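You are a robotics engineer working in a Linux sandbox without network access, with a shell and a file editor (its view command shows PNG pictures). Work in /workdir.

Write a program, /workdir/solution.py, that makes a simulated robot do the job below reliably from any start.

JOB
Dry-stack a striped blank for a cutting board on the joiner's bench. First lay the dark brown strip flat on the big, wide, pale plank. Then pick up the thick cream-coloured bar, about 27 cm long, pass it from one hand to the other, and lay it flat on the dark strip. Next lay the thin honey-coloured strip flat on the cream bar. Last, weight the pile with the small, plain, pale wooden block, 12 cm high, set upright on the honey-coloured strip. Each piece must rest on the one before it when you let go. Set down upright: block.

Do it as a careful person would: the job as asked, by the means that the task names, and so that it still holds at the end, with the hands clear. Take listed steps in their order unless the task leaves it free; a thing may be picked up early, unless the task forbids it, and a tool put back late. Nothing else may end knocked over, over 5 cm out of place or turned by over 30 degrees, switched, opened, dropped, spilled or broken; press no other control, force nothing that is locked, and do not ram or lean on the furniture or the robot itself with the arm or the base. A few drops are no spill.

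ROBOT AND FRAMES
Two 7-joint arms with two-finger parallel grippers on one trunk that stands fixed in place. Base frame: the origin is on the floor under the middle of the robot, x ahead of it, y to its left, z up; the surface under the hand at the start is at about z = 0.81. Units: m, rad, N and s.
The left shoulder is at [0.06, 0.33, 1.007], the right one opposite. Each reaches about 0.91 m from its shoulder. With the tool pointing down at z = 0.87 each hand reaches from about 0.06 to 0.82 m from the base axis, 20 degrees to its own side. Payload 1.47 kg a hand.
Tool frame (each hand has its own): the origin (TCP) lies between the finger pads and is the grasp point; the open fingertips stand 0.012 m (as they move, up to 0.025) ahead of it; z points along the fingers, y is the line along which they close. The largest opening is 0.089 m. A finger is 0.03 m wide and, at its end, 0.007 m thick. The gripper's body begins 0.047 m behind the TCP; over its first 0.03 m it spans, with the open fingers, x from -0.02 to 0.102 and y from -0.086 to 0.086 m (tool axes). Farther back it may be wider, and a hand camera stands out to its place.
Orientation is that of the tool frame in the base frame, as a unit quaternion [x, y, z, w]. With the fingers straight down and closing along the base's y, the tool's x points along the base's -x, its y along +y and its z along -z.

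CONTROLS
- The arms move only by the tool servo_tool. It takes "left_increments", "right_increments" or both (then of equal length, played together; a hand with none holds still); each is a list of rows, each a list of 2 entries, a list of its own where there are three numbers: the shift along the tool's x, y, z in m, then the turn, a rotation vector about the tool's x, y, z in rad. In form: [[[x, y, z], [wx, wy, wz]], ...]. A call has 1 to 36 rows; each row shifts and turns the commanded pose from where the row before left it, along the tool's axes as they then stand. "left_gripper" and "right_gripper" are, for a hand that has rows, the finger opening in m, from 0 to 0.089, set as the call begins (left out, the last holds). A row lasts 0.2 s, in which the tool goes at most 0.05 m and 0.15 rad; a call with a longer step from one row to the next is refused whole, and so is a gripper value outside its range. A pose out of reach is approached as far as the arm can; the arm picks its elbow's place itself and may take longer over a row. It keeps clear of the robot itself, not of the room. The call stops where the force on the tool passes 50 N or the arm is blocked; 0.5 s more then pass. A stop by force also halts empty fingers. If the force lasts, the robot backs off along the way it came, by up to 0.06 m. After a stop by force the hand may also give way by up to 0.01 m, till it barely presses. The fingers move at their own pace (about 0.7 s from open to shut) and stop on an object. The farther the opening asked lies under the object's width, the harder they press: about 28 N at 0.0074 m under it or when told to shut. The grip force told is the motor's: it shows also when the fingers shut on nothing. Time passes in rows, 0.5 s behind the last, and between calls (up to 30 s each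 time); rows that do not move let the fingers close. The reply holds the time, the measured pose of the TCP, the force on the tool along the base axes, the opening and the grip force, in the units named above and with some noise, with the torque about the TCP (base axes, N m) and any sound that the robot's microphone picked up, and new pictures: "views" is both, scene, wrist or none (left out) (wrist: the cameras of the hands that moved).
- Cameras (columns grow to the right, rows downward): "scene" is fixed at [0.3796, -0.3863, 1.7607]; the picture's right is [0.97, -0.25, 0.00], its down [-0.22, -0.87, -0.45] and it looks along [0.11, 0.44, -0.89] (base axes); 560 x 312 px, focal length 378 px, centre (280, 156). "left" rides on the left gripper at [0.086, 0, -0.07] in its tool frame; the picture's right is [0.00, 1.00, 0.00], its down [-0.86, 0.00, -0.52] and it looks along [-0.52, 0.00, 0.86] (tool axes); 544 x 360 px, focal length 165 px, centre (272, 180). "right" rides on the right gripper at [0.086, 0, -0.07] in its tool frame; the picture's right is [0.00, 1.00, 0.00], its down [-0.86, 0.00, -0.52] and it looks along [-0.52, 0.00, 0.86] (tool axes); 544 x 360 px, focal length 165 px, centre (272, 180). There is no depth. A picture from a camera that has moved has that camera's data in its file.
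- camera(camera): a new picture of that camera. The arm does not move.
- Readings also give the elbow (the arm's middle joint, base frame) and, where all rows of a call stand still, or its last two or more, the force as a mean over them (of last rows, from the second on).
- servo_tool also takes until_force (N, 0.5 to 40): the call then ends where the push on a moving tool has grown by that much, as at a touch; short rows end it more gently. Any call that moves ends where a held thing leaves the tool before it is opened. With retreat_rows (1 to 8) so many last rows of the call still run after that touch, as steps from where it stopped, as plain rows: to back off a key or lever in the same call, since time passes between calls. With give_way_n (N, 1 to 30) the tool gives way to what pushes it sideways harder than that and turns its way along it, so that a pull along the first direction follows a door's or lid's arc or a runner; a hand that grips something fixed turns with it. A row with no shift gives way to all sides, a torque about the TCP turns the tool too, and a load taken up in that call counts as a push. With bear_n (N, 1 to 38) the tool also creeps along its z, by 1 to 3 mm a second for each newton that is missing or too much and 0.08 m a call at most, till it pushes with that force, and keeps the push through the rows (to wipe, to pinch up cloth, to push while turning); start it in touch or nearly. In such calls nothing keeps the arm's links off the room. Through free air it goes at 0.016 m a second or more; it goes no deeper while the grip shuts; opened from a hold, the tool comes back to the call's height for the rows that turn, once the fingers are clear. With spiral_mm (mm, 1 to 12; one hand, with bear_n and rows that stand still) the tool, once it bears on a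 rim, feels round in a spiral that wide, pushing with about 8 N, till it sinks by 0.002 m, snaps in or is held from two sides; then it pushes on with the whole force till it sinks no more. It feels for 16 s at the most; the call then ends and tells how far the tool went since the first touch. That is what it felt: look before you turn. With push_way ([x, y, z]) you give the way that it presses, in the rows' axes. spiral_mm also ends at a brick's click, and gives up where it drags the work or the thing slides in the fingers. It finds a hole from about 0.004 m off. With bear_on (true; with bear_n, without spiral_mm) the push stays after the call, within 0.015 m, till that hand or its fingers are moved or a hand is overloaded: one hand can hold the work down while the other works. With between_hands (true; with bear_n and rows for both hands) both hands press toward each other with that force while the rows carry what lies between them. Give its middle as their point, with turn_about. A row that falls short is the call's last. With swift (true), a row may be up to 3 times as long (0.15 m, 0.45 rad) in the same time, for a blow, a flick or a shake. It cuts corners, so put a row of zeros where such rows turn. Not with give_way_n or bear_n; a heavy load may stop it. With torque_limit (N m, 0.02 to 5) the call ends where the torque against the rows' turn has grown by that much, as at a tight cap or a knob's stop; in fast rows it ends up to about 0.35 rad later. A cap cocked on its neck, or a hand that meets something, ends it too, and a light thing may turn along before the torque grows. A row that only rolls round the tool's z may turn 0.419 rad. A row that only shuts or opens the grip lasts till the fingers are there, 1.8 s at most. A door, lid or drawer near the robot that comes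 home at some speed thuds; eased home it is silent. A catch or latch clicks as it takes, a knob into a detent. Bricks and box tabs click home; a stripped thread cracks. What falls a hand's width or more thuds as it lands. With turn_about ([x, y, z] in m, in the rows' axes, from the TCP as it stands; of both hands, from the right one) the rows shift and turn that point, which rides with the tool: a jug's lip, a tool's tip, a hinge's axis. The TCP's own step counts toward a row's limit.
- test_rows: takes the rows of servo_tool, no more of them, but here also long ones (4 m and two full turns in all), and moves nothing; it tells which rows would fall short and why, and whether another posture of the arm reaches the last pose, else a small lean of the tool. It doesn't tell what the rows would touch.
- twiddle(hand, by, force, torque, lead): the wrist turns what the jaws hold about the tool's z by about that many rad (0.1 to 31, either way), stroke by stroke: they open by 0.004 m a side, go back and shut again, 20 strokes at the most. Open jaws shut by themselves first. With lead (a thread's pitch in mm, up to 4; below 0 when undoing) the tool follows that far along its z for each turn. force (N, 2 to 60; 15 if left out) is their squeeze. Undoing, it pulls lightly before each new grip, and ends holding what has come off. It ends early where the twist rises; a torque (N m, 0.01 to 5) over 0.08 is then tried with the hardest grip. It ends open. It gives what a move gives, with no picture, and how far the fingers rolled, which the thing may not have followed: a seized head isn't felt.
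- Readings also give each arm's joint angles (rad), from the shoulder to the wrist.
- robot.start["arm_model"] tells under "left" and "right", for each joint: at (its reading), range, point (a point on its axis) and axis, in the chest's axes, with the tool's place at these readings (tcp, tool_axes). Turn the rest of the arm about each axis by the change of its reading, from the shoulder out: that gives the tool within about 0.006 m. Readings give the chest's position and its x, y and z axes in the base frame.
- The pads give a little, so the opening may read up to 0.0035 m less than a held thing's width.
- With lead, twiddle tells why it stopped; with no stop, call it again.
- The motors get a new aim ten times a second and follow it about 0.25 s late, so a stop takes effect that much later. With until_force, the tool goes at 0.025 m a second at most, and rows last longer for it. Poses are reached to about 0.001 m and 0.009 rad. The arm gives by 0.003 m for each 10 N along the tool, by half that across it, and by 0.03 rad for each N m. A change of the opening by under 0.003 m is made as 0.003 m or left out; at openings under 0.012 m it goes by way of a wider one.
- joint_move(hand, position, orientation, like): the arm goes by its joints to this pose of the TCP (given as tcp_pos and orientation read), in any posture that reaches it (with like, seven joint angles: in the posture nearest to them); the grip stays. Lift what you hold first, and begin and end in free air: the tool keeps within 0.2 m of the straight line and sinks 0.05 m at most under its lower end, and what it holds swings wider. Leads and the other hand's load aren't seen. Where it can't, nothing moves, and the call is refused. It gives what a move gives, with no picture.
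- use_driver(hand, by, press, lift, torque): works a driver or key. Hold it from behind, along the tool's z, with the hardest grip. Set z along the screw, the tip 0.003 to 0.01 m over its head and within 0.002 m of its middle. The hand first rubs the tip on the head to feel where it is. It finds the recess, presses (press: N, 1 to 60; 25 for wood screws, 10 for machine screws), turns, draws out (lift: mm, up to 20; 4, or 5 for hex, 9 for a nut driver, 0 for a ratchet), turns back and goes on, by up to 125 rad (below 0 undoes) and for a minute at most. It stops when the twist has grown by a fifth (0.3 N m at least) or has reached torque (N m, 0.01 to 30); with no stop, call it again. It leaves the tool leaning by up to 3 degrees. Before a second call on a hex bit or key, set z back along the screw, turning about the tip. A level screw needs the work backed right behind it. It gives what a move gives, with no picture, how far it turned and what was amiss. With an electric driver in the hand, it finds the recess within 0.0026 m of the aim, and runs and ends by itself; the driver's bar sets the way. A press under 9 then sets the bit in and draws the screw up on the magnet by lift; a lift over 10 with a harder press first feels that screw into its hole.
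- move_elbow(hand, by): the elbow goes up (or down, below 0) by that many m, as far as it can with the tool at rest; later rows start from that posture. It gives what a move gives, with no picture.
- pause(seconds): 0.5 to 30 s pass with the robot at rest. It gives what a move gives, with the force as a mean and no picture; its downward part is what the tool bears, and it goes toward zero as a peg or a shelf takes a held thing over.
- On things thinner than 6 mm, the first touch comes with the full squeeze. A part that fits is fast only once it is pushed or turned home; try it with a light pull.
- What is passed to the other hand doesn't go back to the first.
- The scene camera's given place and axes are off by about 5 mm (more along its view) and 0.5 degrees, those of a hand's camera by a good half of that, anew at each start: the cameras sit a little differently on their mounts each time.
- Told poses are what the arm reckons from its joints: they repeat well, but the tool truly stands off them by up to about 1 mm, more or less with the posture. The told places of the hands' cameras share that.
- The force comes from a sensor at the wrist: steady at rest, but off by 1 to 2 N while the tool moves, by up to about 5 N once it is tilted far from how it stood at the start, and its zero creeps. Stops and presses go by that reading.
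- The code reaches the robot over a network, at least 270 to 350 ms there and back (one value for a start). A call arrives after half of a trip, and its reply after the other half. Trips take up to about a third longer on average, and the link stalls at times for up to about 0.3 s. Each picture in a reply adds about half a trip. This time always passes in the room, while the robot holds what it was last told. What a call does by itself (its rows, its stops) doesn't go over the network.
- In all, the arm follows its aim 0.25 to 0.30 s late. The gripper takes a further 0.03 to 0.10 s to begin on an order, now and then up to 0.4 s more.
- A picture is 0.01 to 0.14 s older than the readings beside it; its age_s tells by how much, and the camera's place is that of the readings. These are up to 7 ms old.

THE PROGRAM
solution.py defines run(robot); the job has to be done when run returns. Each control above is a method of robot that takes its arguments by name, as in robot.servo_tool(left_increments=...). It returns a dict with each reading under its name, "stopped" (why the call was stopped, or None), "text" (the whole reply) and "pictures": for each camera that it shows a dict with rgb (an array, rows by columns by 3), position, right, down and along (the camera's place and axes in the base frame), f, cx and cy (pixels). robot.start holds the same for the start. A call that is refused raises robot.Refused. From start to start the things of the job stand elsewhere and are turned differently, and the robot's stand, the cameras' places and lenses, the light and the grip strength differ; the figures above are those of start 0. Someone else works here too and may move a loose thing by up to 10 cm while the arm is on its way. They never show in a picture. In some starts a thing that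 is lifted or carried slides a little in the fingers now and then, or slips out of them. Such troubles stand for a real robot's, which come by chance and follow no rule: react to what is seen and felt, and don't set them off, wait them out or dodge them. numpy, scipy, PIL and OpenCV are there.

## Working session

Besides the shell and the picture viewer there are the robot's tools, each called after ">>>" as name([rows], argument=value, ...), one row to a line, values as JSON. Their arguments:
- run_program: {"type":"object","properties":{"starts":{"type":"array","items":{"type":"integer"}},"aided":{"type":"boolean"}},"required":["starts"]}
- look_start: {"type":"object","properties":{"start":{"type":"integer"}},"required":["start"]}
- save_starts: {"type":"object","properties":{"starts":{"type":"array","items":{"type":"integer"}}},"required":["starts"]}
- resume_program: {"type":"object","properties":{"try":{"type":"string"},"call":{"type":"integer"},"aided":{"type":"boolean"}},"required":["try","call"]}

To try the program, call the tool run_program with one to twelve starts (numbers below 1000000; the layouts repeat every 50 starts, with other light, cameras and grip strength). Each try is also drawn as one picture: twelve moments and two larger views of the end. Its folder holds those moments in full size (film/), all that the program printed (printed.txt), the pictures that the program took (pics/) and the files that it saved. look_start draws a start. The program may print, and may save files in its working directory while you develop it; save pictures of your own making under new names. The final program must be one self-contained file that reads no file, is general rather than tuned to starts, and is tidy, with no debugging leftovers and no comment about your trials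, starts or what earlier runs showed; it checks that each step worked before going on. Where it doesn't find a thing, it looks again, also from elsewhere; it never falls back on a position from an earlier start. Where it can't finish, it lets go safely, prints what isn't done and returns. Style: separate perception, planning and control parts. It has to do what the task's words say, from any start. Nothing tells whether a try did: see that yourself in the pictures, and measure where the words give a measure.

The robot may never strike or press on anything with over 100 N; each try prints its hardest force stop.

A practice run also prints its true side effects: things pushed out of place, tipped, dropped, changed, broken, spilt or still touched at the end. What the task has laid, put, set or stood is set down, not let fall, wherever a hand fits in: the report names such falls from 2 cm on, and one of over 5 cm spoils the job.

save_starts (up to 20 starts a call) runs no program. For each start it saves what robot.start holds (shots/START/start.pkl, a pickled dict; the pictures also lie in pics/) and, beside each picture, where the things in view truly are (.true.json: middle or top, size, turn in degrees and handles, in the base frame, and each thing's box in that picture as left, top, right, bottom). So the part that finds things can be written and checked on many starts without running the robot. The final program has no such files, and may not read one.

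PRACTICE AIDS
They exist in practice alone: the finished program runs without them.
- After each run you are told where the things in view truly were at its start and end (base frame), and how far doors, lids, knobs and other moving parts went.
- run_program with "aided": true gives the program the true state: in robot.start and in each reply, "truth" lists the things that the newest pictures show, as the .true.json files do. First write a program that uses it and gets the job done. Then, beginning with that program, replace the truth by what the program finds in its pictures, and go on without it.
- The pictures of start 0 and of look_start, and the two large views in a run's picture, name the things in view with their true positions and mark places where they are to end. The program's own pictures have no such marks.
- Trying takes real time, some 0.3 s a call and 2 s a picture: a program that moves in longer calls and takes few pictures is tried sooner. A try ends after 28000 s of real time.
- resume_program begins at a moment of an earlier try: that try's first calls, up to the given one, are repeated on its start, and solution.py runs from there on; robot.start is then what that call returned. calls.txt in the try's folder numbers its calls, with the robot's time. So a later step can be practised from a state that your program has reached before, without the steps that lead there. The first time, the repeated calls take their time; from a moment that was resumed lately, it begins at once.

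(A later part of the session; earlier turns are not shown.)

```bash
cd /workdir && ls && wc -l src/*.py && cat build.sh && cat ed.py && cat lg.sh
```

```text
all_src.py
build.sh
carve.pkl
carve.py
cases.py
col.py
dev_tail.py
devlib.py
dry.sh
dry40.sh
ed.py
env.sh
explib.py
fake0.py
kin0.py
lg.sh
mont.py
ov.py
pics
rack.py
runs
s1.txt
s2.txt
shots
show.py
sim.py
snap.py
solution.py
src
st.py
start0
t1.py
t2.py
t3.py
t4.py
t5.py
t_cl.py
t_close.py
t_col.py
t_d.py
t_edge.py
t_find.py
t_find1.py
t_grip.py
t_grip2.py
t_out.py
t_rack.py
t_slide.py
t_st.py
t_tq.py
tab.py
tab2.py
v
why.py
   54 src/00_head.py
  258 src/10_geometry.py
  340 src/20_perception.py
  168 src/25_scene.py
  311 src/30_planning.py
   93 src/40_control.py
  305 src/50_job.py
 1529 total
#!/bin/sh
cd /workdir; cat src/*.py > solution.py
[ "$1" = final ] || cat dev_tail.py >> solution.py
python3 -c "import ast;ast.parse(open('solution.py').read())" && wc -l solution.py
def sub(path,old,new,count=1):
    path=path if path.endswith('.py') else __import__('glob').glob(f'/workdir/src/{path}_*.py')[0]
    s=open(path).read();assert s.count(old)>=1,(path,old);open(path,'w').write(s.replace(old,new,count))
def between(path,a,b,new):
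    path=path if path.endswith('.py') else __import__('glob').glob(f'/workdir/src/{path}_*.py')[0]
    s=open(path).read();i=s.index(a);j=s.index(b,i) if b else len(s);open(path,'w').write(s[:i]+new+s[j:])
# compact dev log without survey moves: lg.sh RUN [from] [to]
awk -v a=${2:-0} -v b=${3:-9999} '$1+0>=a && $1+0<=b' runs/$1/dev.txt | grep -v "gripper': 0.089} .*N t[0-9]* *$" | grep -v '^[0-9]*  j .*t[0-9]* *$' | sed "s/np.float64//; s/; the commanded pose is now the measured one//; s/'left_gripper'/g/; s/'right_gripper'/g/; s/ tilt 0.0\/0//; s/the force on the tool changed by as much as was asked/TOUCH/; s/  */ /g" | cut -c1-190
```

```bash
cd /workdir && cat src/00* src/10* src/20* 2>/dev/null | head -c 29000
```

```text
"""Dry-stack a cutting-board blank: dark strip, cream bar, honey strip, block.

The file has five parts:
  geometry    poses, boxes and the shape of the arms
  perception  finds the pieces and the clutter in the pictures of the hand cameras
  planning    chooses grasps and paths by simulating the arms
  control     drives the robot
  job         the steps in their order, each checked before the next
"""
from contextlib import suppress
from copy import copy
from dataclasses import dataclass, replace
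from functools import cache
from itertools import product

import cv2
import numpy as np
from scipy import fft, ndimage, optimize
from scipy.spatial.transform import Rotation

HANDS = ("left", "right")
SIDE = {"left": 1.0, "right": -1.0}
OTHER = {"left": "right", "right": "left"}
UP = np.array([0.0, 0.0, 1.0])
WIDE_OPEN = 0.089

BENCH_Z = 0.81
BENCH_AREA = ((0.14, 1.00), (-0.62, 0.80))      # x and y range that is searched and mapped
NEAREST_BENCH_FRONT = 0.24                      # x of the bench's front edge, till it has been measured
BENCH_DEPTH = 0.61                              # from the front edge to the wall
RACK_SETBACK, RACK_Z = 0.335, 1.16              # the timber rack overhangs all beyond this, above this height


@dataclass(frozen=True)
class Piece:
    """A wooden cuboid. `tint` is its colour against the plank's: log brightness, redness, saturation."""
    name: str
    size: tuple
    tint: tuple
    tint_spread: tuple


PLANK = Piece("plank", (0.66, 0.20, 0.020), (0.0, 0.0, 0.0), (0.45, 0.04, 0.03))
WALNUT = Piece("dark strip", (0.28, 0.05, 0.014), (-0.75, 0.149, 0.015), (0.45, 0.05, 0.06))
BAR = Piece("cream bar", (0.27, 0.06, 0.022), (0.0, 0.0, 0.0), (0.55, 0.04, 0.03))
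OAK = Piece("honey strip", (0.24, 0.05, 0.014), (-0.37, -0.06, 0.127), (0.55, 0.05, 0.04))
BLOCK = Piece("block", (0.07, 0.04, 0.120), (-0.20, 0.052, 0.025), (0.90, 0.05, 0.04))
PILE = (PLANK, WALNUT, BAR, OAK, BLOCK)         # from the bottom up; the last size of each ends vertical


class Trouble(Exception):
    """A step went wrong in a way that a fresh look and another try may mend."""


# ======================================================================================
# Geometry. Poses are 4 x 4 matrices; most functions also take stacks of them.
# ======================================================================================

def pose_of(position=(0.0, 0.0, 0.0), rotation=np.eye(3)):
    position, rotation = np.asarray(position, float), np.asarray(rotation, float)
    pose = np.zeros(np.broadcast_shapes(position.shape[:-1], rotation.shape[:-2]) + (4, 4))
    pose[..., :3, :3], pose[..., :3, 3], pose[..., 3, 3] = rotation, position, 1.0
    return pose


def transposed(matrix):
    return np.swapaxes(matrix, -1, -2)


def inverse(pose):
    rotation = transposed(pose[..., :3, :3])
    return pose_of(-(rotation @ pose[..., :3, 3:])[..., 0], rotation)


def transform(pose, points):
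    return points @ transposed(pose[..., :3, :3]) + pose[..., None, :3, 3]


def turn(vector):
    """Rotation matrices of rotation vectors."""
    vector = np.asarray(vector, float)
    return Rotation.from_rotvec(vector.reshape(-1, 3)).as_matrix().reshape(vector.shape[:-1] + (3, 3))


def turn_vector(rotation):
    """Rotation vectors of rotation matrices."""
    return Rotation.from_matrix(rotation.reshape(-1, 3, 3)).as_rotvec().reshape(rotation.shape[:-1])


def yaw_turn(angle):
    return turn(np.multiply.outer(angle, UP))


def shifted(pose, shift):
    return pose_of(pose[..., :3, 3] + shift, pose[..., :3, :3])


def twisted(pose, twist):
    """The pose shifted and turned about its own origin, both in the base frame's axes."""
    return pose_of(pose[:3, 3] + twist[..., :3], turn(twist[..., 3:]) @ pose[:3, :3])


def unit(vectors):
    return vectors / np.maximum(np.linalg.norm(vectors, axis=-1, keepdims=True), 1e-9)


def swing_between(first, last):
    """Rotation vectors of the shortest turns that take unit vectors onto others."""
    normal = np.cross(first, last)
    angle = np.arctan2(np.linalg.norm(normal, axis=-1), np.sum(first * last, axis=-1))
    return unit(normal) * angle[..., None]


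def backed(pose, distance):
    """A tool pose drawn back along its fingers."""
    return shifted(pose, -np.asarray(distance) * pose[..., :3, 2])


def tool_rotation(heading, lean, spin):
    """Fingers leaning from straight down towards `heading`; spin 0 has the camera under them (degrees)."""
    heading, lean, spin = np.radians([heading, lean, spin])
    return yaw_turn(heading) @ turn([0.0, np.pi - lean, 0.0]) @ yaw_turn(-spin)


@dataclass(frozen=True, eq=False)
class Box:
    """A piece at a pose."""
    piece: Piece
    pose: np.ndarray

    @property
    def centre(self):
        return self.pose[:3, 3]

    @property
    def axes(self):
        return self.pose[:3, :3]

    @property
    def half(self):
        return np.array(self.piece.size) / 2

    @property
    def vertical(self):
        """Index of the axis that is nearest to the vertical."""
        return int(np.argmax(np.abs(self.axes[2])))

    @property
    def long_way(self):
        """The longer of the two level axes."""
        return self.axes[:, np.argmax(self.half * (np.arange(3) != self.vertical))]

    @property
    def tilt(self):
        """Angle from the attitude that the piece has in the pile."""
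        return np.arccos(min(1.0, abs(self.axes[2, 2])))

    @property
    def bottom(self):
        return self.centre[2] - np.abs(self.axes[2]) @ self.half

    @property
    def top(self):
        return self.centre[2] + np.abs(self.axes[2]) @ self.half

    @property
    def level_axes(self):
        """The axes as they would stand with the box lying evenly on its lowest face."""
        upward = self.axes[:, self.vertical] * np.sign(self.axes[2, self.vertical])
        return turn(swing_between(upward, UP)) @ self.axes

    @property
    def corners(self):
        return transform(self.pose, self.half * list(product((-1, 1), repeat=3)))

    def at(self, pose):
        return replace(self, pose=pose)

    def named_like(self, other):
        """The same box, with its axes given the senses that are nearest to another's."""
        senses = np.array([(1, 1, 1), (1, -1, -1), (-1, 1, -1), (-1, -1, 1)])
        return self.at(pose_of(self.centre, self.axes * senses[np.argmax(senses @ np.diag(self.axes.T @ other.axes))]))

    def distance(self, points):
        """Signed distance of points from the surface."""
        beyond = np.abs(np.tensordot(self.axes, points - self.centre, (0, -1))).T - self.half
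        x, y, z = beyond.T
        outside = np.sqrt(np.maximum(x, 0.0) ** 2 + np.maximum(y, 0.0) ** 2 + np.maximum(z, 0.0) ** 2)
        return outside + np.minimum(np.maximum(np.maximum(x, y), z), 0.0)

    def hides(self, eye, points):
        """Whether the box lies between `eye` and each point."""
        origin, way = (eye - self.centre) @ self.axes, (points - eye) @ self.axes
        way = np.where(np.abs(way) < 1e-9, 1e-9, way)
        near, far = (-self.half - origin) / way, (self.half - origin) / way
        enters, leaves = np.minimum(near, far).max(axis=-1), np.maximum(near, far).min(axis=-1)
        return (enters < leaves) & (leaves > 0.0) & (enters < 0.99)

    def edge_points(self, spacing, margin=0.0):
        """Points on the twelve edges in the box's frame, and the index of the axis each edge follows."""
        points, follows = [], []
        for axis in range(3):
            reach = self.half[axis] - margin
            steps = np.linspace(-reach, reach, max(2, int(2 * reach / spacing) + 1))
            for signs in product((-1, 1), repeat=2):
                edge = np.tile(np.insert(signs, axis, 0) * self.half, (len(steps), 1))
                edge[:, axis] = steps
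                points.append(edge)
                follows += [axis] * len(steps)
        return np.concatenate(points), np.array(follows)


def gap_between(first, second):
    """How far a box has moved: the mean way from each of its corners to the nearest of the other's."""
    return np.linalg.norm(first.corners[:, None] - second.corners, axis=2).min(axis=1).mean()


def finger_advance(opening):
    """How far the linkage has carried the fingers forward from where they stand when wide open."""
    sideways = 0.0355 - (WIDE_OPEN - np.asarray(opening)) / 2
    return np.sqrt(0.055 ** 2 - sideways ** 2) - 0.042


def fingertip_depth(opening):
    return 0.012 + finger_advance(opening)


@cache
def hand_spheres(opening):
    """The hand as rows of x, y, z, radius in the tool frame."""
    gap, ahead = opening / 2, finger_advance(opening)
    blades = [(edge * (0.015 - radius), gap + radius, z + ahead, radius) for edge in (-1, 0, 1)
              for z, radius in ((0.0084, 0.0036), (-0.001, 0.0062), (-0.016, 0.008))]
    links = [(0.0, gap + 0.014, ahead - 0.036, 0.015), (0.0, gap + 0.027, ahead - 0.052, 0.016),
             (0.0, 0.045, -0.078, 0.026), (0.0, 0.018, -0.070, 0.023), (0.0, 0.025, -0.110, 0.036)]
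    middle = [(0.086, 0.0, -0.072, 0.024), (0.055, 0.0, -0.110, 0.020), (0.0, 0.0, -0.145, 0.041),
              (-0.048, 0.0, -0.120, 0.027), (-0.048, 0.0, -0.160, 0.027), (0.0, 0.0, -0.195, 0.043),
              (0.0, 0.0, -0.257, 0.050)]
    mirror = np.array([1, -1, 1, 1])
    return np.concatenate([blades, blades * mirror, links, links * mirror, middle])


class Arm:
    """Kinematics and bulk of one arm, for whole stacks of joint vectors."""

    # Link, then x, y, z from the shoulder with all joints of the left arm at zero, then radius.
    BULK = np.array([
        (2, 0.052, 0.000, 0.293, 0.060), (3, 0.052, -0.050, 0.293, 0.052), (3, -0.025, -0.020, 0.340, 0.057),
        (3, -0.025, 0.000, 0.410, 0.050), (3, -0.025, 0.000, 0.470, 0.048), (4, -0.025, 0.025, 0.510, 0.045),
        (4, -0.025, 0.055, 0.555, 0.038), (4, -0.025, 0.060, 0.595, 0.038), (4, -0.025, 0.050, 0.635, 0.044),
        (5, -0.025, -0.020, 0.635, 0.048), (5, -0.065, -0.010, 0.650, 0.050)])

    def __init__(self, hand, start):
        model = start["arm_model"][hand]
        chest = pose_of(start["chest position"], np.transpose(start["chest axes"]))
        self.points = transform(chest, np.array(model["point"], float))
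        self.axes = unit(np.array(model["axis"], float) @ chest[:3, :3].T)
        self.tool = chest @ pose_of(model["tcp"], Rotation.from_matrix(np.transpose(model["tool_axes"])).as_matrix())
        self.at, self.limits = np.array(model["at"]), np.array(model["range"])
        self.shoulder = self.points[0]
        self.bulk_links = self.BULK[:, 0].astype(int)
        at_zero = self.shoulder + self.BULK[:, 1:4] * (1.0, SIDE[hand], 1.0)
        self.bulk = transform(inverse(self.links(np.zeros(7))[self.bulk_links]), at_zero[:, None])
        self.column = [(*self.shoulder[:2], self.shoulder[2] + z, 0.075) for z in (-0.18, -0.09, 0.0)]

    def links(self, joints):
        """How each link has moved from where the model has it."""
        turns = turn((joints - self.at)[..., None] * self.axes)
        links = pose_of(self.points - (turns @ self.points[..., None])[..., 0], turns)
        for k in range(1, 7):
            links[..., k, :, :] = links[..., k - 1, :, :] @ links[..., k, :, :]
        return links

    def tool_pose(self, joints):
        return self.links(joints)[..., 6, :, :] @ self.tool

    def spheres(self, joints):
        """Rows of x, y, z, radius from the elbow to the wrist."""
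        centres = transform(self.links(joints)[..., self.bulk_links, :, :], self.bulk)[..., 0, :]
        return np.concatenate([centres, np.broadcast_to(self.BULK[:, 4:], centres.shape[:-1] + (1,))], axis=-1)

    def strain(self, joints, miss):
        """Cost of standing near a joint's end, stretched out, with the wrist bent backwards, or off the goal."""
        play = np.minimum(joints - self.limits[:, 0], self.limits[:, 1] - joints).min(axis=1)
        return (1.5 * np.maximum(1 - play / 0.25, 0.0) ** 2 + 8 * np.maximum(0.85 - joints[:, 3], 0.0)
                + 1.5 * np.clip(0.4 - joints[:, 5], 0.0, 0.6) + 2000 * np.maximum(miss - 0.002, 0.0))

    def follow(self, joints, targets):
        """Joints after a small step to the target poses with least joint motion, and the miss in metres."""
        free = np.ones(joints.shape)
        for _ in range(3):
            links = self.links(joints)
            tool = links[:, 6] @ self.tool
            spin = targets[:, :3, :3] @ transposed(tool[:, :3, :3])
            error = np.concatenate([targets[:, :3, 3] - tool[:, :3, 3],
                                    (spin - transposed(spin))[:, (2, 0, 1), (1, 2, 0)] / 2], axis=1)
            axes = (links[..., :3, :3] @ self.axes[..., None])[..., 0]
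            levers = tool[:, None, :3, 3] - transform(links, self.points[:, None])[:, :, 0]
            columns = np.concatenate([np.cross(axes, levers), axes], axis=2) * free[..., None]
            step = columns @ np.linalg.solve(transposed(columns) @ columns + 2e-5 * np.eye(6), error[..., None])
            wanted = joints + np.clip(step[..., 0], -0.5, 0.5)
            joints = np.clip(wanted, *self.limits.T)
            free *= joints == wanted
        return joints, np.linalg.norm(error * (1, 1, 1, 0.2, 0.2, 0.2), axis=1)


def placed_spheres(pose, spheres):
    """Rows of x, y, z, radius carried from a pose's frame into the base frame."""
    centres = transform(pose, spheres[..., :3])
    return np.concatenate([centres, np.broadcast_to(spheres[..., 3:], centres.shape[:-1] + (1,))], axis=-1)


# ======================================================================================
# Perception. Pieces are found by the outline and tint of their top face, then fitted by all
# their edges. The same fit corrects the camera mounts. Clutter comes from stereo.
# ======================================================================================

CHANNEL_WEIGHTS = np.float32([1.0, 2.5, 2.5])
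TINT_AXES = np.float32([[1, 0, 0], [0, 1, -1], [0.09, 0.5, 0.5]])              # shade deepens every colour a little
ON_A_SURFACE = np.eye(6)[[0, 1, 5]] * np.array([[0.02], [0.02], [0.2]])       # twists, scaled to their spread
ATTITUDES = turn(np.pi / 2 * np.array([[0, -1, 0], [1, 0, 0], [0, 0, 0]]))    # with the first, second, third size up
MOUNT_SPREAD = np.diag([0.003, 0.003, 0.005, 0.006, 0.006, 0.006])


def lookup(image, pixels):
    """Bilinear samples of an image at an array of (column, row)."""
    flat = np.clip(pixels, -10, 1e4).astype(np.float32).reshape(-1, 2)
    padded = np.pad(flat, ((0, 256 - len(flat) % 256), (0, 0))).reshape(-1, 256, 2)
    values = cv2.remap(image, padded, None, cv2.INTER_LINEAR).reshape((-1,) + image.shape[2:])
    return values[:len(flat)].reshape(pixels.shape[:-1] + image.shape[2:])


def edge_tensor(colour):
    """Per pixel the xx, xy, yy of the colour gradient, scaled so that any clear edge peaks near one."""
    dx, dy = (cv2.Sobel(colour * CHANNEL_WEIGHTS, cv2.CV_32F, *order, scale=1 / 8) for order in ((1, 0), (0, 1)))
    tensor = np.dstack([(dx * dx).sum(axis=2), (dx * dy).sum(axis=2), (dy * dy).sum(axis=2)])
    strongest = cv2.dilate(np.sqrt(tensor[..., 0] + tensor[..., 2]), np.ones((5, 5), np.uint8))
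    return tensor / (strongest[..., None] + 0.025) ** 2


def edge_strength(tensor, normals):
    """How strongly an edge runs across each normal, less what runs along it."""
    x, y = normals[..., 0], normals[..., 1]
    across = tensor[..., 0] * x * x + 2 * tensor[..., 1] * x * y + tensor[..., 2] * y * y
    along = tensor[..., 0] + tensor[..., 2] - across
    return np.maximum(np.sqrt(np.maximum(across, 0.0)) - np.sqrt(np.maximum(along, 0.0)), 0.0)


class Camera:
    """What is learnt about one hand camera: how it really sits, and how it shows the plank's colour."""

    def __init__(self):
        self.mount = np.zeros(6)
        self.white = np.zeros(3, np.float32)


class View:
    """One picture, with the robot masked out of it."""

    def __init__(self, camera, picture, tool, opening, other_arm):
        self.camera = camera
        self.told = pose_of(picture["position"], Rotation.from_matrix(
            np.column_stack([picture[axis] for axis in ("right", "down", "along")])).as_matrix())
        self.f, self.middle = picture["f"], np.array([picture["cx"], picture["cy"]]) - 0.5
        logs = np.log(cv2.GaussianBlur(picture["rgb"].astype(np.float32), (0, 0), 0.7) + 4.0)
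        self.colour = np.dstack([logs.mean(axis=2), logs[..., 0] - logs[..., 1], logs[..., 1] - logs[..., 2]])
        self.tints = cv2.GaussianBlur(self.colour @ TINT_AXES.T, (0, 0), 1.0)
        self.edges = edge_tensor(self.colour)
        self.clear = self._without_robot(tool, opening, other_arm)

    @property
    def pose(self):
        return self.told @ twisted(np.eye(4), self.camera.mount)

    @property
    def eye(self):
        return self.pose[:3, 3]

    def rays(self):
        """Per pixel the way it looks in the base frame, one unit deep."""
        rows, columns = np.indices(self.colour.shape[:2])
        local = np.dstack([(np.dstack([columns, rows]) - self.middle) / self.f, np.ones(rows.shape)])
        return local @ self.pose[:3, :3].T

    def project(self, points):
        pose = self.pose
        local = (points - pose[:3, 3]) @ pose[:3, :3]
        depth = np.maximum(local[..., 2], 1e-3)
        return local[..., :2] / depth[..., None] * self.f + self.middle, depth

    def shows(self, points, others=()):
        """Whether each point is in the picture, with neither the robot nor another piece before it."""
        seen = lookup(self.clear, self.project(points)[0]) > 0.99
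        for box in others:
            seen &= ~box.hides(self.eye, points)
        return seen

    def covered_by(self, boxes):
        """Which pixels show one of the boxes or lie just beside it."""
        covered = np.zeros(self.clear.shape, np.uint8)
        for box in boxes:
            pixels, depth = self.project(transform(box.pose, box.edge_points(0.02)[0]))
            if (depth > 0.02).any():
                cv2.fillConvexPoly(covered, cv2.convexHull(np.int32(pixels[depth > 0.02])), 1)
        return cv2.dilate(covered, np.ones((11, 11), np.uint8)) > 0

    def likeness(self, piece, pixels):
        """How well the colour at these pixels fits the piece, from 0 to 1."""
        off = lookup(self.tints, pixels) - self.camera.white - np.float32(piece.tint)
        return np.exp(-0.5 * ((off / np.float32(piece.tint_spread)) ** 2).sum(axis=-1))

    def _without_robot(self, tool, opening, other_arm):
        clear = np.zeros(self.colour.shape[:2], np.uint8)
        clear[2:-2, 2:-2] = 1
        gap, ahead = opening / 2, finger_advance(opening)
        blade = [(gap, 0.012), (gap + 0.007, 0.012), (gap, -0.034), (gap + 0.016, -0.030)]
        link = [(gap, -0.034), (gap + 0.020, -0.026), (gap + 0.040, -0.048), (gap + 0.030, -0.066), (0.012, -0.066)]
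        parts = [[(x, side * y, z + ahead) for x in (-0.016, 0.016) for y, z in outline]
                 for side in (-1, 1) for outline in (blade, link)]
        parts.append(list(product((-0.02, 0.02), (-0.045, 0.045), (-0.044, -0.08))))
        for corners in parts:
            pixels = self.project(transform(tool, np.array(corners)))[0]
            cv2.fillConvexPoly(clear, cv2.convexHull(np.round(pixels).astype(np.int32)), 0)
        ways = unit(self.rays()).astype(np.float32)
        for *centre, radius in other_arm:
            towards = centre - self.eye
            clear[ways @ towards.astype(np.float32) > np.sqrt(max(towards @ towards - radius ** 2, 0.0))] = 0
        return cv2.erode(clear, np.ones((9, 9), np.uint8)).astype(np.float32)


def balance_white(views):
    """Take the palest wide patch on the front of the bench, the plank, as each camera's reference colour."""
    x, y = np.meshgrid(np.arange(0.25, 0.62, 0.005), np.arange(-0.2, 0.6, 0.005))
    points = np.dstack([x, y, np.full(x.shape, BENCH_Z + PLANK.size[2])]).reshape(-1, 3)
    for camera in {view.camera for view in views}:
        colours = np.concatenate([lookup(view.tints, view.project(points[view.shows(points)])[0])
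                                  for view in views if view.camera is camera])
        camera.white = np.median(colours[colours[:, 0] > np.percentile(colours[:, 0], 65)], axis=0)


@dataclass
class Outline:
    """Points on those edges of a box that one view shows, with the edges' normals in the picture."""
    local: np.ndarray
    follows: np.ndarray
    normals: np.ndarray

    @classmethod
    def of(cls, box, view, others):
        local, follows = box.edge_points(0.008, margin=0.003)
        eye = (view.eye - box.centre) @ box.axes
        facing = (np.sign(local) * (eye - local) > 0.002) & (np.arange(3) != follows[:, None])
        points = transform(box.pose, local)
        keep = facing.any(axis=1) & view.shows(points, others)
        points, follows = points[keep], follows[keep]
        along = unit(view.project(points + 0.001 * box.axes.T[follows])[0] - view.project(points)[0])
        return cls(local[keep], follows, along[:, ::-1] * (1, -1))

    def strength(self, view, poses):
        """Edge strength at each point, for one pose of the box or a stack of them."""
        return edge_strength(lookup(view.edges, view.project(transform(poses, self.local))[0]), self.normals)


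def edge_misses(box, view, others, reach):
    """Where the pictured edges lie off the box's: points, pixel gradients, misses in pixels, weights."""
    outline = Outline.of(box, view, others)
    points = transform(box.pose, outline.local)
    pixels, depth = view.project(points)
    radius = np.maximum(reach * view.f / depth, 1.5)[:, None]
    offsets = radius * np.linspace(-1.5, 1.5, 25)
    normals = outline.normals[:, None]
    strength = edge_strength(lookup(view.edges, pixels[:, None] + offsets[..., None] * normals), normals)
    peaks = (strength[:, 1:-1] >= strength[:, :-2]) & (strength[:, 1:-1] >= strength[:, 2:])
    merit = np.pad(peaks, ((0, 0), (1, 1))) * strength * np.exp(-(offsets / radius) ** 2)
    best = merit.argmax(axis=1)[:, None]
    around = strength ** 4 * (np.abs(offsets - np.take_along_axis(offsets, best, 1)) < 1.2) + 1e-12
    misses = (around * offsets).sum(axis=1) / around.sum(axis=1)
    slant = ((pixels - view.middle) * outline.normals).sum(axis=1)
    gradients = np.column_stack([view.f * outline.normals, -slant]) / depth[:, None] @ view.pose[:3, :3].T
    return points, gradients, misses, merit.max(axis=1, initial=0.0) ** 2


def fit_edges(boxes, views, freedom, others=(), reaches=(0.006, 0.004, 0.003, 0.002, 0.002), cameras=()):
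    """Move the boxes by the twists in `freedom`, and the mounts of `cameras`, till their edges fit."""
    size = len(freedom)
    shared = len(boxes) * size
    values = np.zeros(shared + 6 * len(cameras))
    fitted = list(boxes)
    for reach in reaches:
        normal, pull = np.eye(len(values)), -values
        for (k, box), view in product(enumerate(fitted), views):
            around = [*others, *fitted[:k], *fitted[k + 1:]]
            points, gradients, misses, weights = edge_misses(box, view, around, reach)
            rows = np.zeros((len(points), len(values)))
            rows[:, k * size:(k + 1) * size] = np.hstack(
                [gradients, np.cross(points - box.centre, gradients)]) @ freedom.T
            if view.camera in cameras:
                first, axes = shared + 6 * cameras.index(view.camera), view.pose[:3, :3]
                rows[:, first:first + 6] = -np.hstack(
                    [gradients @ axes, np.cross(points - view.eye, gradients) @ axes]) @ MOUNT_SPREAD
            normal += 0.5 * (rows.T * weights) @ rows
            pull = pull + 0.5 * (rows.T * weights) @ misses
        values = values + np.linalg.solve(normal, pull)
        fitted = [box.at(twisted(box.pose, values[k * size:(k + 1) * size] @ freedom)) for k, box in enumerate(boxes)]
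        for camera, mount in zip(cameras, values[shared:].reshape(-1, 6)):
            camera.mount = mount @ MOUNT_SPREAD
    return fitted


@dataclass(frozen=True)
class Evidence:
    """How well pictures bear out a box: mean edge strength, fit of tint, share of its top rim in view."""
    edges: float
    tint: float
    seen: float

    @property
    def score(self):
        return self.edges * min(1.0, 0.3 + self.tint) * min(1.0, 0.5 + self.seen)

    @property
    def convincing(self):
        return self.score > 0.17


def weigh(box, views, others=()):
    rim, _ = box.edge_points(0.01)
    rim = rim[rim[:, box.vertical] * np.sign(box.axes[2, box.vertical]) > box.half[box.vertical] * 0.99]
    inside = rim * np.where(np.arange(3) == box.vertical, 1.0, 0.6)
    rim, inside = transform(box.pose, rim), transform(box.pose, inside)
    sums, counts, tints, seen = np.zeros(3), np.zeros(3), [], np.zeros(len(rim), bool)
    for view in views:
        outline = Outline.of(box, view, others)
        sums += np.bincount(outline.follows, outline.strength(view, box.pose), 3)
        counts += np.bincount(outline.follows, minlength=3)
        from_above = unit(view.eye - inside)[:, 2] > 0.1
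        tints.append(view.likeness(box.piece, view.project(inside[view.shows(inside, others) & from_above])[0]))
        seen |= view.shows(rim, others)
    tints, shares = np.concatenate(tints), np.sqrt(counts)       # short edges must not be outvoted by long ones
    edges = shares @ (sums / (counts + 1)) / (shares.sum() + 1e-9)
    return Evidence(edges, (tints.sum() + 0.5) / (len(tints) + 1), seen.mean())


def vertical_edges(feet, height, views):
    """For each foot point, how strongly the pictures show an upright edge of this height on it."""
    total, looks = 0.0, 3.0
    for view in views:
        way = unit(view.project(feet + height * UP)[0] - view.project(feet)[0])
        for share in (0.2, 0.45, 0.7, 0.9):
            points = feet + share * height * UP
            seen = view.shows(points)
            total = total + seen * edge_strength(lookup(view.edges, view.project(points)[0]), way[..., ::-1] * (1, -1))
            looks = looks + seen
    return total / looks


def top_face_candidates(piece, attitude, floor, views, area, others, count):
    """The likeliest boxes for a piece that rests in `attitude` at height `floor` within `area`."""
    step, headings = 0.004, np.radians(np.arange(0.0, 180.0, 3.0))
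    length, width, height = np.abs(attitude) @ piece.size
    x, y = np.meshgrid(*(np.arange(low, high, step) for low, high in area))
    points = np.dstack([x, y, np.full(x.shape, floor + height)])
    tensor, tint, looks = np.zeros(x.shape + (3,), np.float32), np.zeros(x.shape, np.float32), 0.0
    for view in views:
        pixels, depth = view.project(points)
        weight = (view.shows(points, others) * np.minimum(1.0, 0.3 / depth)).astype(np.float32)
        tensor += weight[..., None] * edge_tensor(lookup(view.colour, pixels))
        tint += weight * view.likeness(piece, pixels)
        looks = looks + weight
    tensor, tint, seen = tensor / (looks[..., None] + 0.5), tint / (looks + 1e-6), np.float32(looks > 0)
    foot = np.dstack([x, y, np.full(x.shape, floor + 0.006)])
    for box in others:
        taken = box.distance(foot) < 0
        tint[taken], seen[taken] = -2.0, 1.0

    span = int(np.hypot(length, width) / 2 / step) + 5
    shape = [fft.next_fast_len(max(size + span, 2 * span + 1), real=True) for size in seen.shape]

    def spectrum(image):
        return fft.rfft2(np.float32(image), shape)

    def mean_under(mask, image_spectrum):
        """The mean of an image over the seen part of a symmetric mask, wherever that is laid."""
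        kernel = spectrum(mask / mask.sum())
        total, share = (np.roll(fft.irfft2(layer * kernel, shape), (-span, -span), (0, 1))[:len(x), :x.shape[1]]
                        for layer in (image_spectrum, seen_spectrum))
        return total / (share + 0.25)

    seen_spectrum, tint_spectrum, halo = spectrum(seen), spectrum(tint), spectrum(np.maximum(tint, 0.0))
    posts = spectrum(vertical_edges(foot, height, views)) if height > 0.05 else None
    offsets = np.dstack(np.meshgrid(*[np.arange(-span, span + 1) * step] * 2))
    scores = []
    for heading in headings:
        along, across = np.float32(yaw_turn(heading).T[:2, :2])
        past_end, past_side = np.abs(offsets @ along) - length / 2, np.abs(offsets @ across) - width / 2
        past = np.maximum(past_end, past_side)
        sides, ends = (np.maximum(1 - np.abs(edge) / step, 0) * (past < step) for edge in (past_side, past_end))
        score = (mean_under(sides, spectrum(edge_strength(tensor, across)))
                 + 0.6 * mean_under(ends, spectrum(edge_strength(tensor, along))))
        if posts is None:
            score -= 0.3 * mean_under((past > step) & (past < 4 * step), halo)
        else:
            score += 1.5 * mean_under(sides * ends, posts)
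        fill = mean_under(past < -step, tint_spectrum)
        scores.append(score * np.clip(0.3 + 2 * fill, 0.0, 1.0) + 0.6 * fill)
    best, hea
```

```bash
cd /workdir && sed -n '/scores.append(score \* np.clip/,$p' src/20_perception.py; cat src/25_scene.py
```

```text
        scores.append(score * np.clip(0.3 + 2 * fill, 0.0, 1.0) + 0.6 * fill)
    best, heading = np.max(scores, axis=0), headings[np.argmax(scores, axis=0)]
    peaks = np.flatnonzero(best == ndimage.maximum_filter(best, size=7))
    return [Box(piece, pose_of((x.flat[k], y.flat[k], floor + height / 2), yaw_turn(heading.flat[k]) @ attitude))
            for k in peaks[np.argsort(-best.flat[peaks])[:count]]]


def slide_lengthwise(box, views, others):
    """The long edges don't fix a strip along its length: put it where its end edges show best."""
    shifts = np.arange(-0.03, 0.0301, 0.001)
    poses = shifted(box.pose, shifts[:, None] * box.axes[:, np.argmax(box.half)])
    total = -np.abs(shifts)
    for view in views:
        outline = Outline.of(box, view, others)
        total += outline.strength(view, poses)[:, outline.follows != np.argmax(box.half)].sum(axis=1)
    return box.at(poses[np.argmax(total)])


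def refine(box, views, others, freedom=ON_A_SURFACE):
    box, = fit_edges([box], views, freedom, others, reaches=(0.006, 0.004, 0.003))
    if box.vertical != np.argmax(box.half):
        box = slide_lengthwise(box, views, others)
    return fit_edges([box], views, freedom, others, reaches=(0.003, 0.002, 0.002))[0]


def best_of(boxes, views, others):
    """The box that the pictures bear out best, and its evidence."""
    return max(((box, weigh(box, views, others)) for box in boxes), key=lambda pair: pair[1].score)


def search(piece, views, others, area=BENCH_AREA, attitude=np.eye(3), floor=BENCH_Z, count=5):
    candidates = top_face_candidates(piece, attitude, floor, views, area, others, count)
    return best_of([refine(box, views, others) for box in candidates], views, others)


def find_pieces(views, cameras):
    """Search the bench for all pieces, the plainest first; each one found sharpens the camera mounts."""
    balance_white(views)
    found = []
    for piece in PILE:
        box, evidence = search(piece, views, found)
        reaches = (0.006, 0.005, 0.004, 0.003, 0.002, 0.002)
        found = fit_edges([*found, box], views, ON_A_SURFACE, cameras=cameras,
                          reaches=reaches if found else (0.012, 0.010, 0.008, 0.007, *reaches))
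    found = [refine(box, views, [other for other in found if other is not box]) for box in found]
    return fit_edges(found, views, ON_A_SURFACE, cameras=cameras, reaches=(0.003, 0.002, 0.002))


def settled(box, others):
    """The box as it would come to rest, at its place and heading, on the bench and on the others."""
    order = [axis for axis in range(3) if axis != box.vertical]
    level = box.level_axes
    spans = [np.linspace(-1, 1, int(box.half[axis] / 0.002)) * (box.half[axis] - 0.003) for axis in order]
    under = np.array(list(product(*spans))) @ level.T[order]
    floor = np.full(len(under), BENCH_Z)
    for other in others:
        if other.top < box.bottom + 0.05:
            at_its_height = (box.centre + under) * (1, 1, 0) + other.centre[2] * UP
            floor = np.where(other.distance(at_its_height) < 0, np.maximum(floor, other.top), floor)
    plane = optimize.linprog(UP, A_ub=-(under + UP), b_ub=-floor, bounds=(None, None)).x
    normal = unit(np.append(-plane[:2], 1.0))
    height = plane[2] + box.half[box.vertical] / normal[2]
    return box.at(pose_of((*box.centre[:2], height), turn(swing_between(UP, normal)) @ level))


def relocate(box, views, others, radius=0.13):
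    """Find a box again where it was, or pushed some way over the same surface."""
    reach = radius + np.hypot(*np.sort(box.half)[1:])
    area = [(middle - reach, middle + reach) for middle in box.centre[:2]]
    stayed = refine(box, views, others)
    moved, evidence = search(box.piece, views, others, area, ATTITUDES[box.vertical], box.bottom, count=3)
    if evidence.score > 1.2 * weigh(stayed, views, others).score and gap_between(moved, box) < radius + 0.02:
        return moved.named_like(box), evidence
    return stayed, weigh(stayed, views, others)


def nudged(box, views, others):
    """A resting box corrected from close by, where its far end is too aslant to tell its place lengthwise."""
    freedom = np.array([[*0.001 * box.long_way, 0, 0, 0], [*0.01 * np.cross(UP, box.long_way), 0, 0, 0],
                        [0, 0, 0, *0.03 * UP]])
    return fit_edges([box], views, freedom, others)[0]


def glimpse(box, views, others):
    """Relocate a box whose ends are hidden or unclear: a shift along its length alone is not believed."""
    found, evidence = relocate(box, views, others)
    in_line = found.at(shifted(found.pose, ((box.centre - found.centre) @ box.long_way) * box.long_way))
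    return nudged(box, views, others) if gap_between(in_line, box) < 0.008 else found, evidence


def gripped(box, tool, views, others):
    """A held box corrected for sliding and tipping between the pads, and its evidence.

    A strip's ends show too poorly from the hand to tell a slide along it, and it lies as safely with one.
    """
    across, lengthwise = tool[:3, 1], box.axes[:, np.argmax(box.half)]
    sideways, play = np.cross(across, lengthwise), 0.01 if box.piece is BLOCK else 0.001
    freedom = np.kron(np.eye(2), [across, lengthwise, sideways]) * [[0.002], [play], [0.01], [0.15], [0.02], [0.02]]
    slides = [0.0, *(0.012 * np.kron([[1], [-1]], [lengthwise, sideways]) if box.piece is BLOCK else [])]
    return best_of([fit_edges([box.at(shifted(box.pose, slide))], views, freedom, others)[0] for slide in slides],
                   views, others)


def find_fallen(piece, views, others):
    """Search the whole bench for a piece that may have toppled or may lie on the others."""
    attitudes = ATTITUDES if piece is BLOCK else ATTITUDES[2:]
    floors = np.arange(BENCH_Z, max(box.top for box in others if box.piece is not BLOCK) + 0.01, 0.018)
    options = []
    for attitude, floor in product(attitudes, floors):
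        for box in top_face_candidates(piece, attitude, floor, views, BENCH_AREA, others, 2):
            box, = fit_edges([settled(box, others)], views, ON_A_SURFACE, others, (0.012, 0.009, 0.006))
            options.append(settled(refine(settled(box, others), views, others), others))
    return best_of(options, views, others)


def bench_front(views, boxes):
    """The x of the bench's front edge, where the dark floor gives way to the lighter top."""
    x, y = np.meshgrid(np.arange(0.18, 0.42, 0.003), np.arange(-0.45, 0.70, 0.01), indexing="ij")
    points = np.dstack([x, y, np.full(x.shape, BENCH_Z)])
    rise, looks = 0.0, 50
    for view in views:
        brightness, seen = lookup(view.tints, view.project(points)[0])[..., 0], view.shows(points, boxes)
        seen = seen[4:] & seen[:-4]
        rise, looks = rise + (seen * (brightness[4:] - brightness[:-4])).sum(axis=1), looks + seen.sum(axis=1)
    rise = rise / looks
    return x[rise.argmax() + 2, 0] if rise.max() > 0.4 else NEAREST_BENCH_FRONT


def smoothed_costs(costs, small_step=0.15, jump=1.5):
    """Semi-global matching: add to each cost that of the best profile leading to it from four sides."""
    total = np.zeros_like(costs)
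    for axis in (0, 1):
        lines = np.moveaxis(costs, axis, 0)
        count = lines.shape[1]
        lines = np.concatenate([lines, lines[::-1]], axis=1)
        for k in range(1, len(lines)):
            before = lines[k - 1] - lines[k - 1].min(axis=-1, keepdims=True)
            stepped = cv2.erode(before, np.ones((1, 3), np.uint8)) + small_step
            lines[k] += np.minimum(np.minimum(before, stepped), jump)
        total += np.moveaxis(lines[:, :count] + lines[::-1, count:], 0, axis)
    return total


def stereo_heights(view, partners):
    """At half resolution, the height of what each pixel shows, and whether that is sure."""
    def halved(source):
        return cv2.resize(np.dstack([source.colour, source.clear]), None, fx=0.5, fy=0.5, interpolation=cv2.INTER_AREA)

    def plane_to_picture(source, height):
        lens = np.column_stack([np.eye(3, 2) * source.f / 2, np.append(source.middle / 2 - 0.25, 1.0)])
        return lens @ source.pose[:3, :3].T @ np.column_stack([np.eye(3, 2), height * UP - source.eye])

    def detail(image, local_share=1.0):
        return cv2.transform(np.abs(image - local_share * cv2.blur(image, (5, 5))), np.float32([[1, 2, 2, 0]]))

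    own, theirs = halved(view), [halved(partner) for partner in partners]
    contrast = cv2.blur(detail(own), (5, 5)) + 0.04
    levels, costs = BENCH_Z + np.arange(-0.008, 0.21, 0.008), []
    for level in levels:
        total = looks = np.zeros_like(contrast)
        for partner, image in zip(partners, theirs):
            warp = plane_to_picture(view, level) @ np.linalg.inv(plane_to_picture(partner, level))
            warped = cv2.warpPerspective(image, warp, own.shape[1::-1])
            shown = warped[..., 3] * own[..., 3] > 0.99
            total, looks = total + shown * np.minimum(detail(warped - own, 0.8) / contrast, 1.0), looks + shown
        costs.append((cv2.blur(total, (3, 3)) + 0.1) / (cv2.blur(looks, (3, 3)) + 0.2))
    costs = smoothed_costs(np.dstack(costs))
    heights = levels[costs.argmin(axis=2)]
    rival = np.where(np.abs(levels - heights[..., None]) > 0.04, costs, np.inf).min(axis=2)
    downward = unit(view.rays()[::2, ::2])[..., 2] < -0.2
    return heights, (rival - costs.min(axis=2) > 0.6) & (own[..., 3] > 0.99) & downward


class Clutter:
    """All that stands on the bench besides the pieces, as a height map with its distance field."""

    STEP = 0.01
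    CORNER = np.array([BENCH_AREA[0][0], BENCH_AREA[1][0], BENCH_Z])
    SHAPE = (*(round((high - low) / 0.01) for low, high in BENCH_AREA), 36)

    def __init__(self, heights):
        self.heights = np.broadcast_to(heights, self.SHAPE[:2])
        solid = self.cells()[..., 2] < self.heights[..., None]
        solid[0, 0, 0] = True
        depth = ndimage.distance_transform_edt(solid)
        self.field = self.STEP * np.where(solid, 0.5 - depth, ndimage.distance_transform_edt(~solid) - 0.5)

    @classmethod
    def cells(cls):
        return cls.CORNER + cls.STEP * (np.moveaxis(np.indices(cls.SHAPE), 0, -1) + 0.5)

    @classmethod
    def seen_in(cls, views, boxes):
        """A cell is filled where the views that put a surface there outvote those that see through it."""
        cells = cls.cells()[:, :, 3:18]
        filled, empty = np.zeros((2, *cells.shape[:3]))
        for view in views:
            partners = [other for other in views if other is not view and other.camera is view.camera
                        and other.pose[:3, 2] @ view.pose[:3, 2] > 0.9]
            if not partners:
                continue
            heights, sure = stereo_heights(view, partners)
            sure &= ~view.covered_by(boxes)[::2, ::2]
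            height, voting = np.moveaxis(lookup(np.float32(np.dstack([heights, sure])), view.project(cells)[0] / 2), -1, 0)
            above = np.where(voting > 0.99, cells[..., 2] - height, -1.0)
            empty += above > 0.012
            filled += (above < 0.005) & (above > -0.025)
        lumps, count = ndimage.label((filled >= 2) & (filled >= 0.7 * empty))
        standing = np.bincount(lumps[:, :, :7].ravel(), minlength=count + 1) >= 12
        return cls((standing[lumps] * (lumps > 0) * (cells[..., 2] + cls.STEP / 2)).max(axis=2))

    def distance(self, points):
        index = np.clip((points - self.CORNER) / self.STEP, 0, np.subtract(self.SHAPE, 1)).astype(int)
        return self.field[index[..., 0], index[..., 1], index[..., 2]]
```

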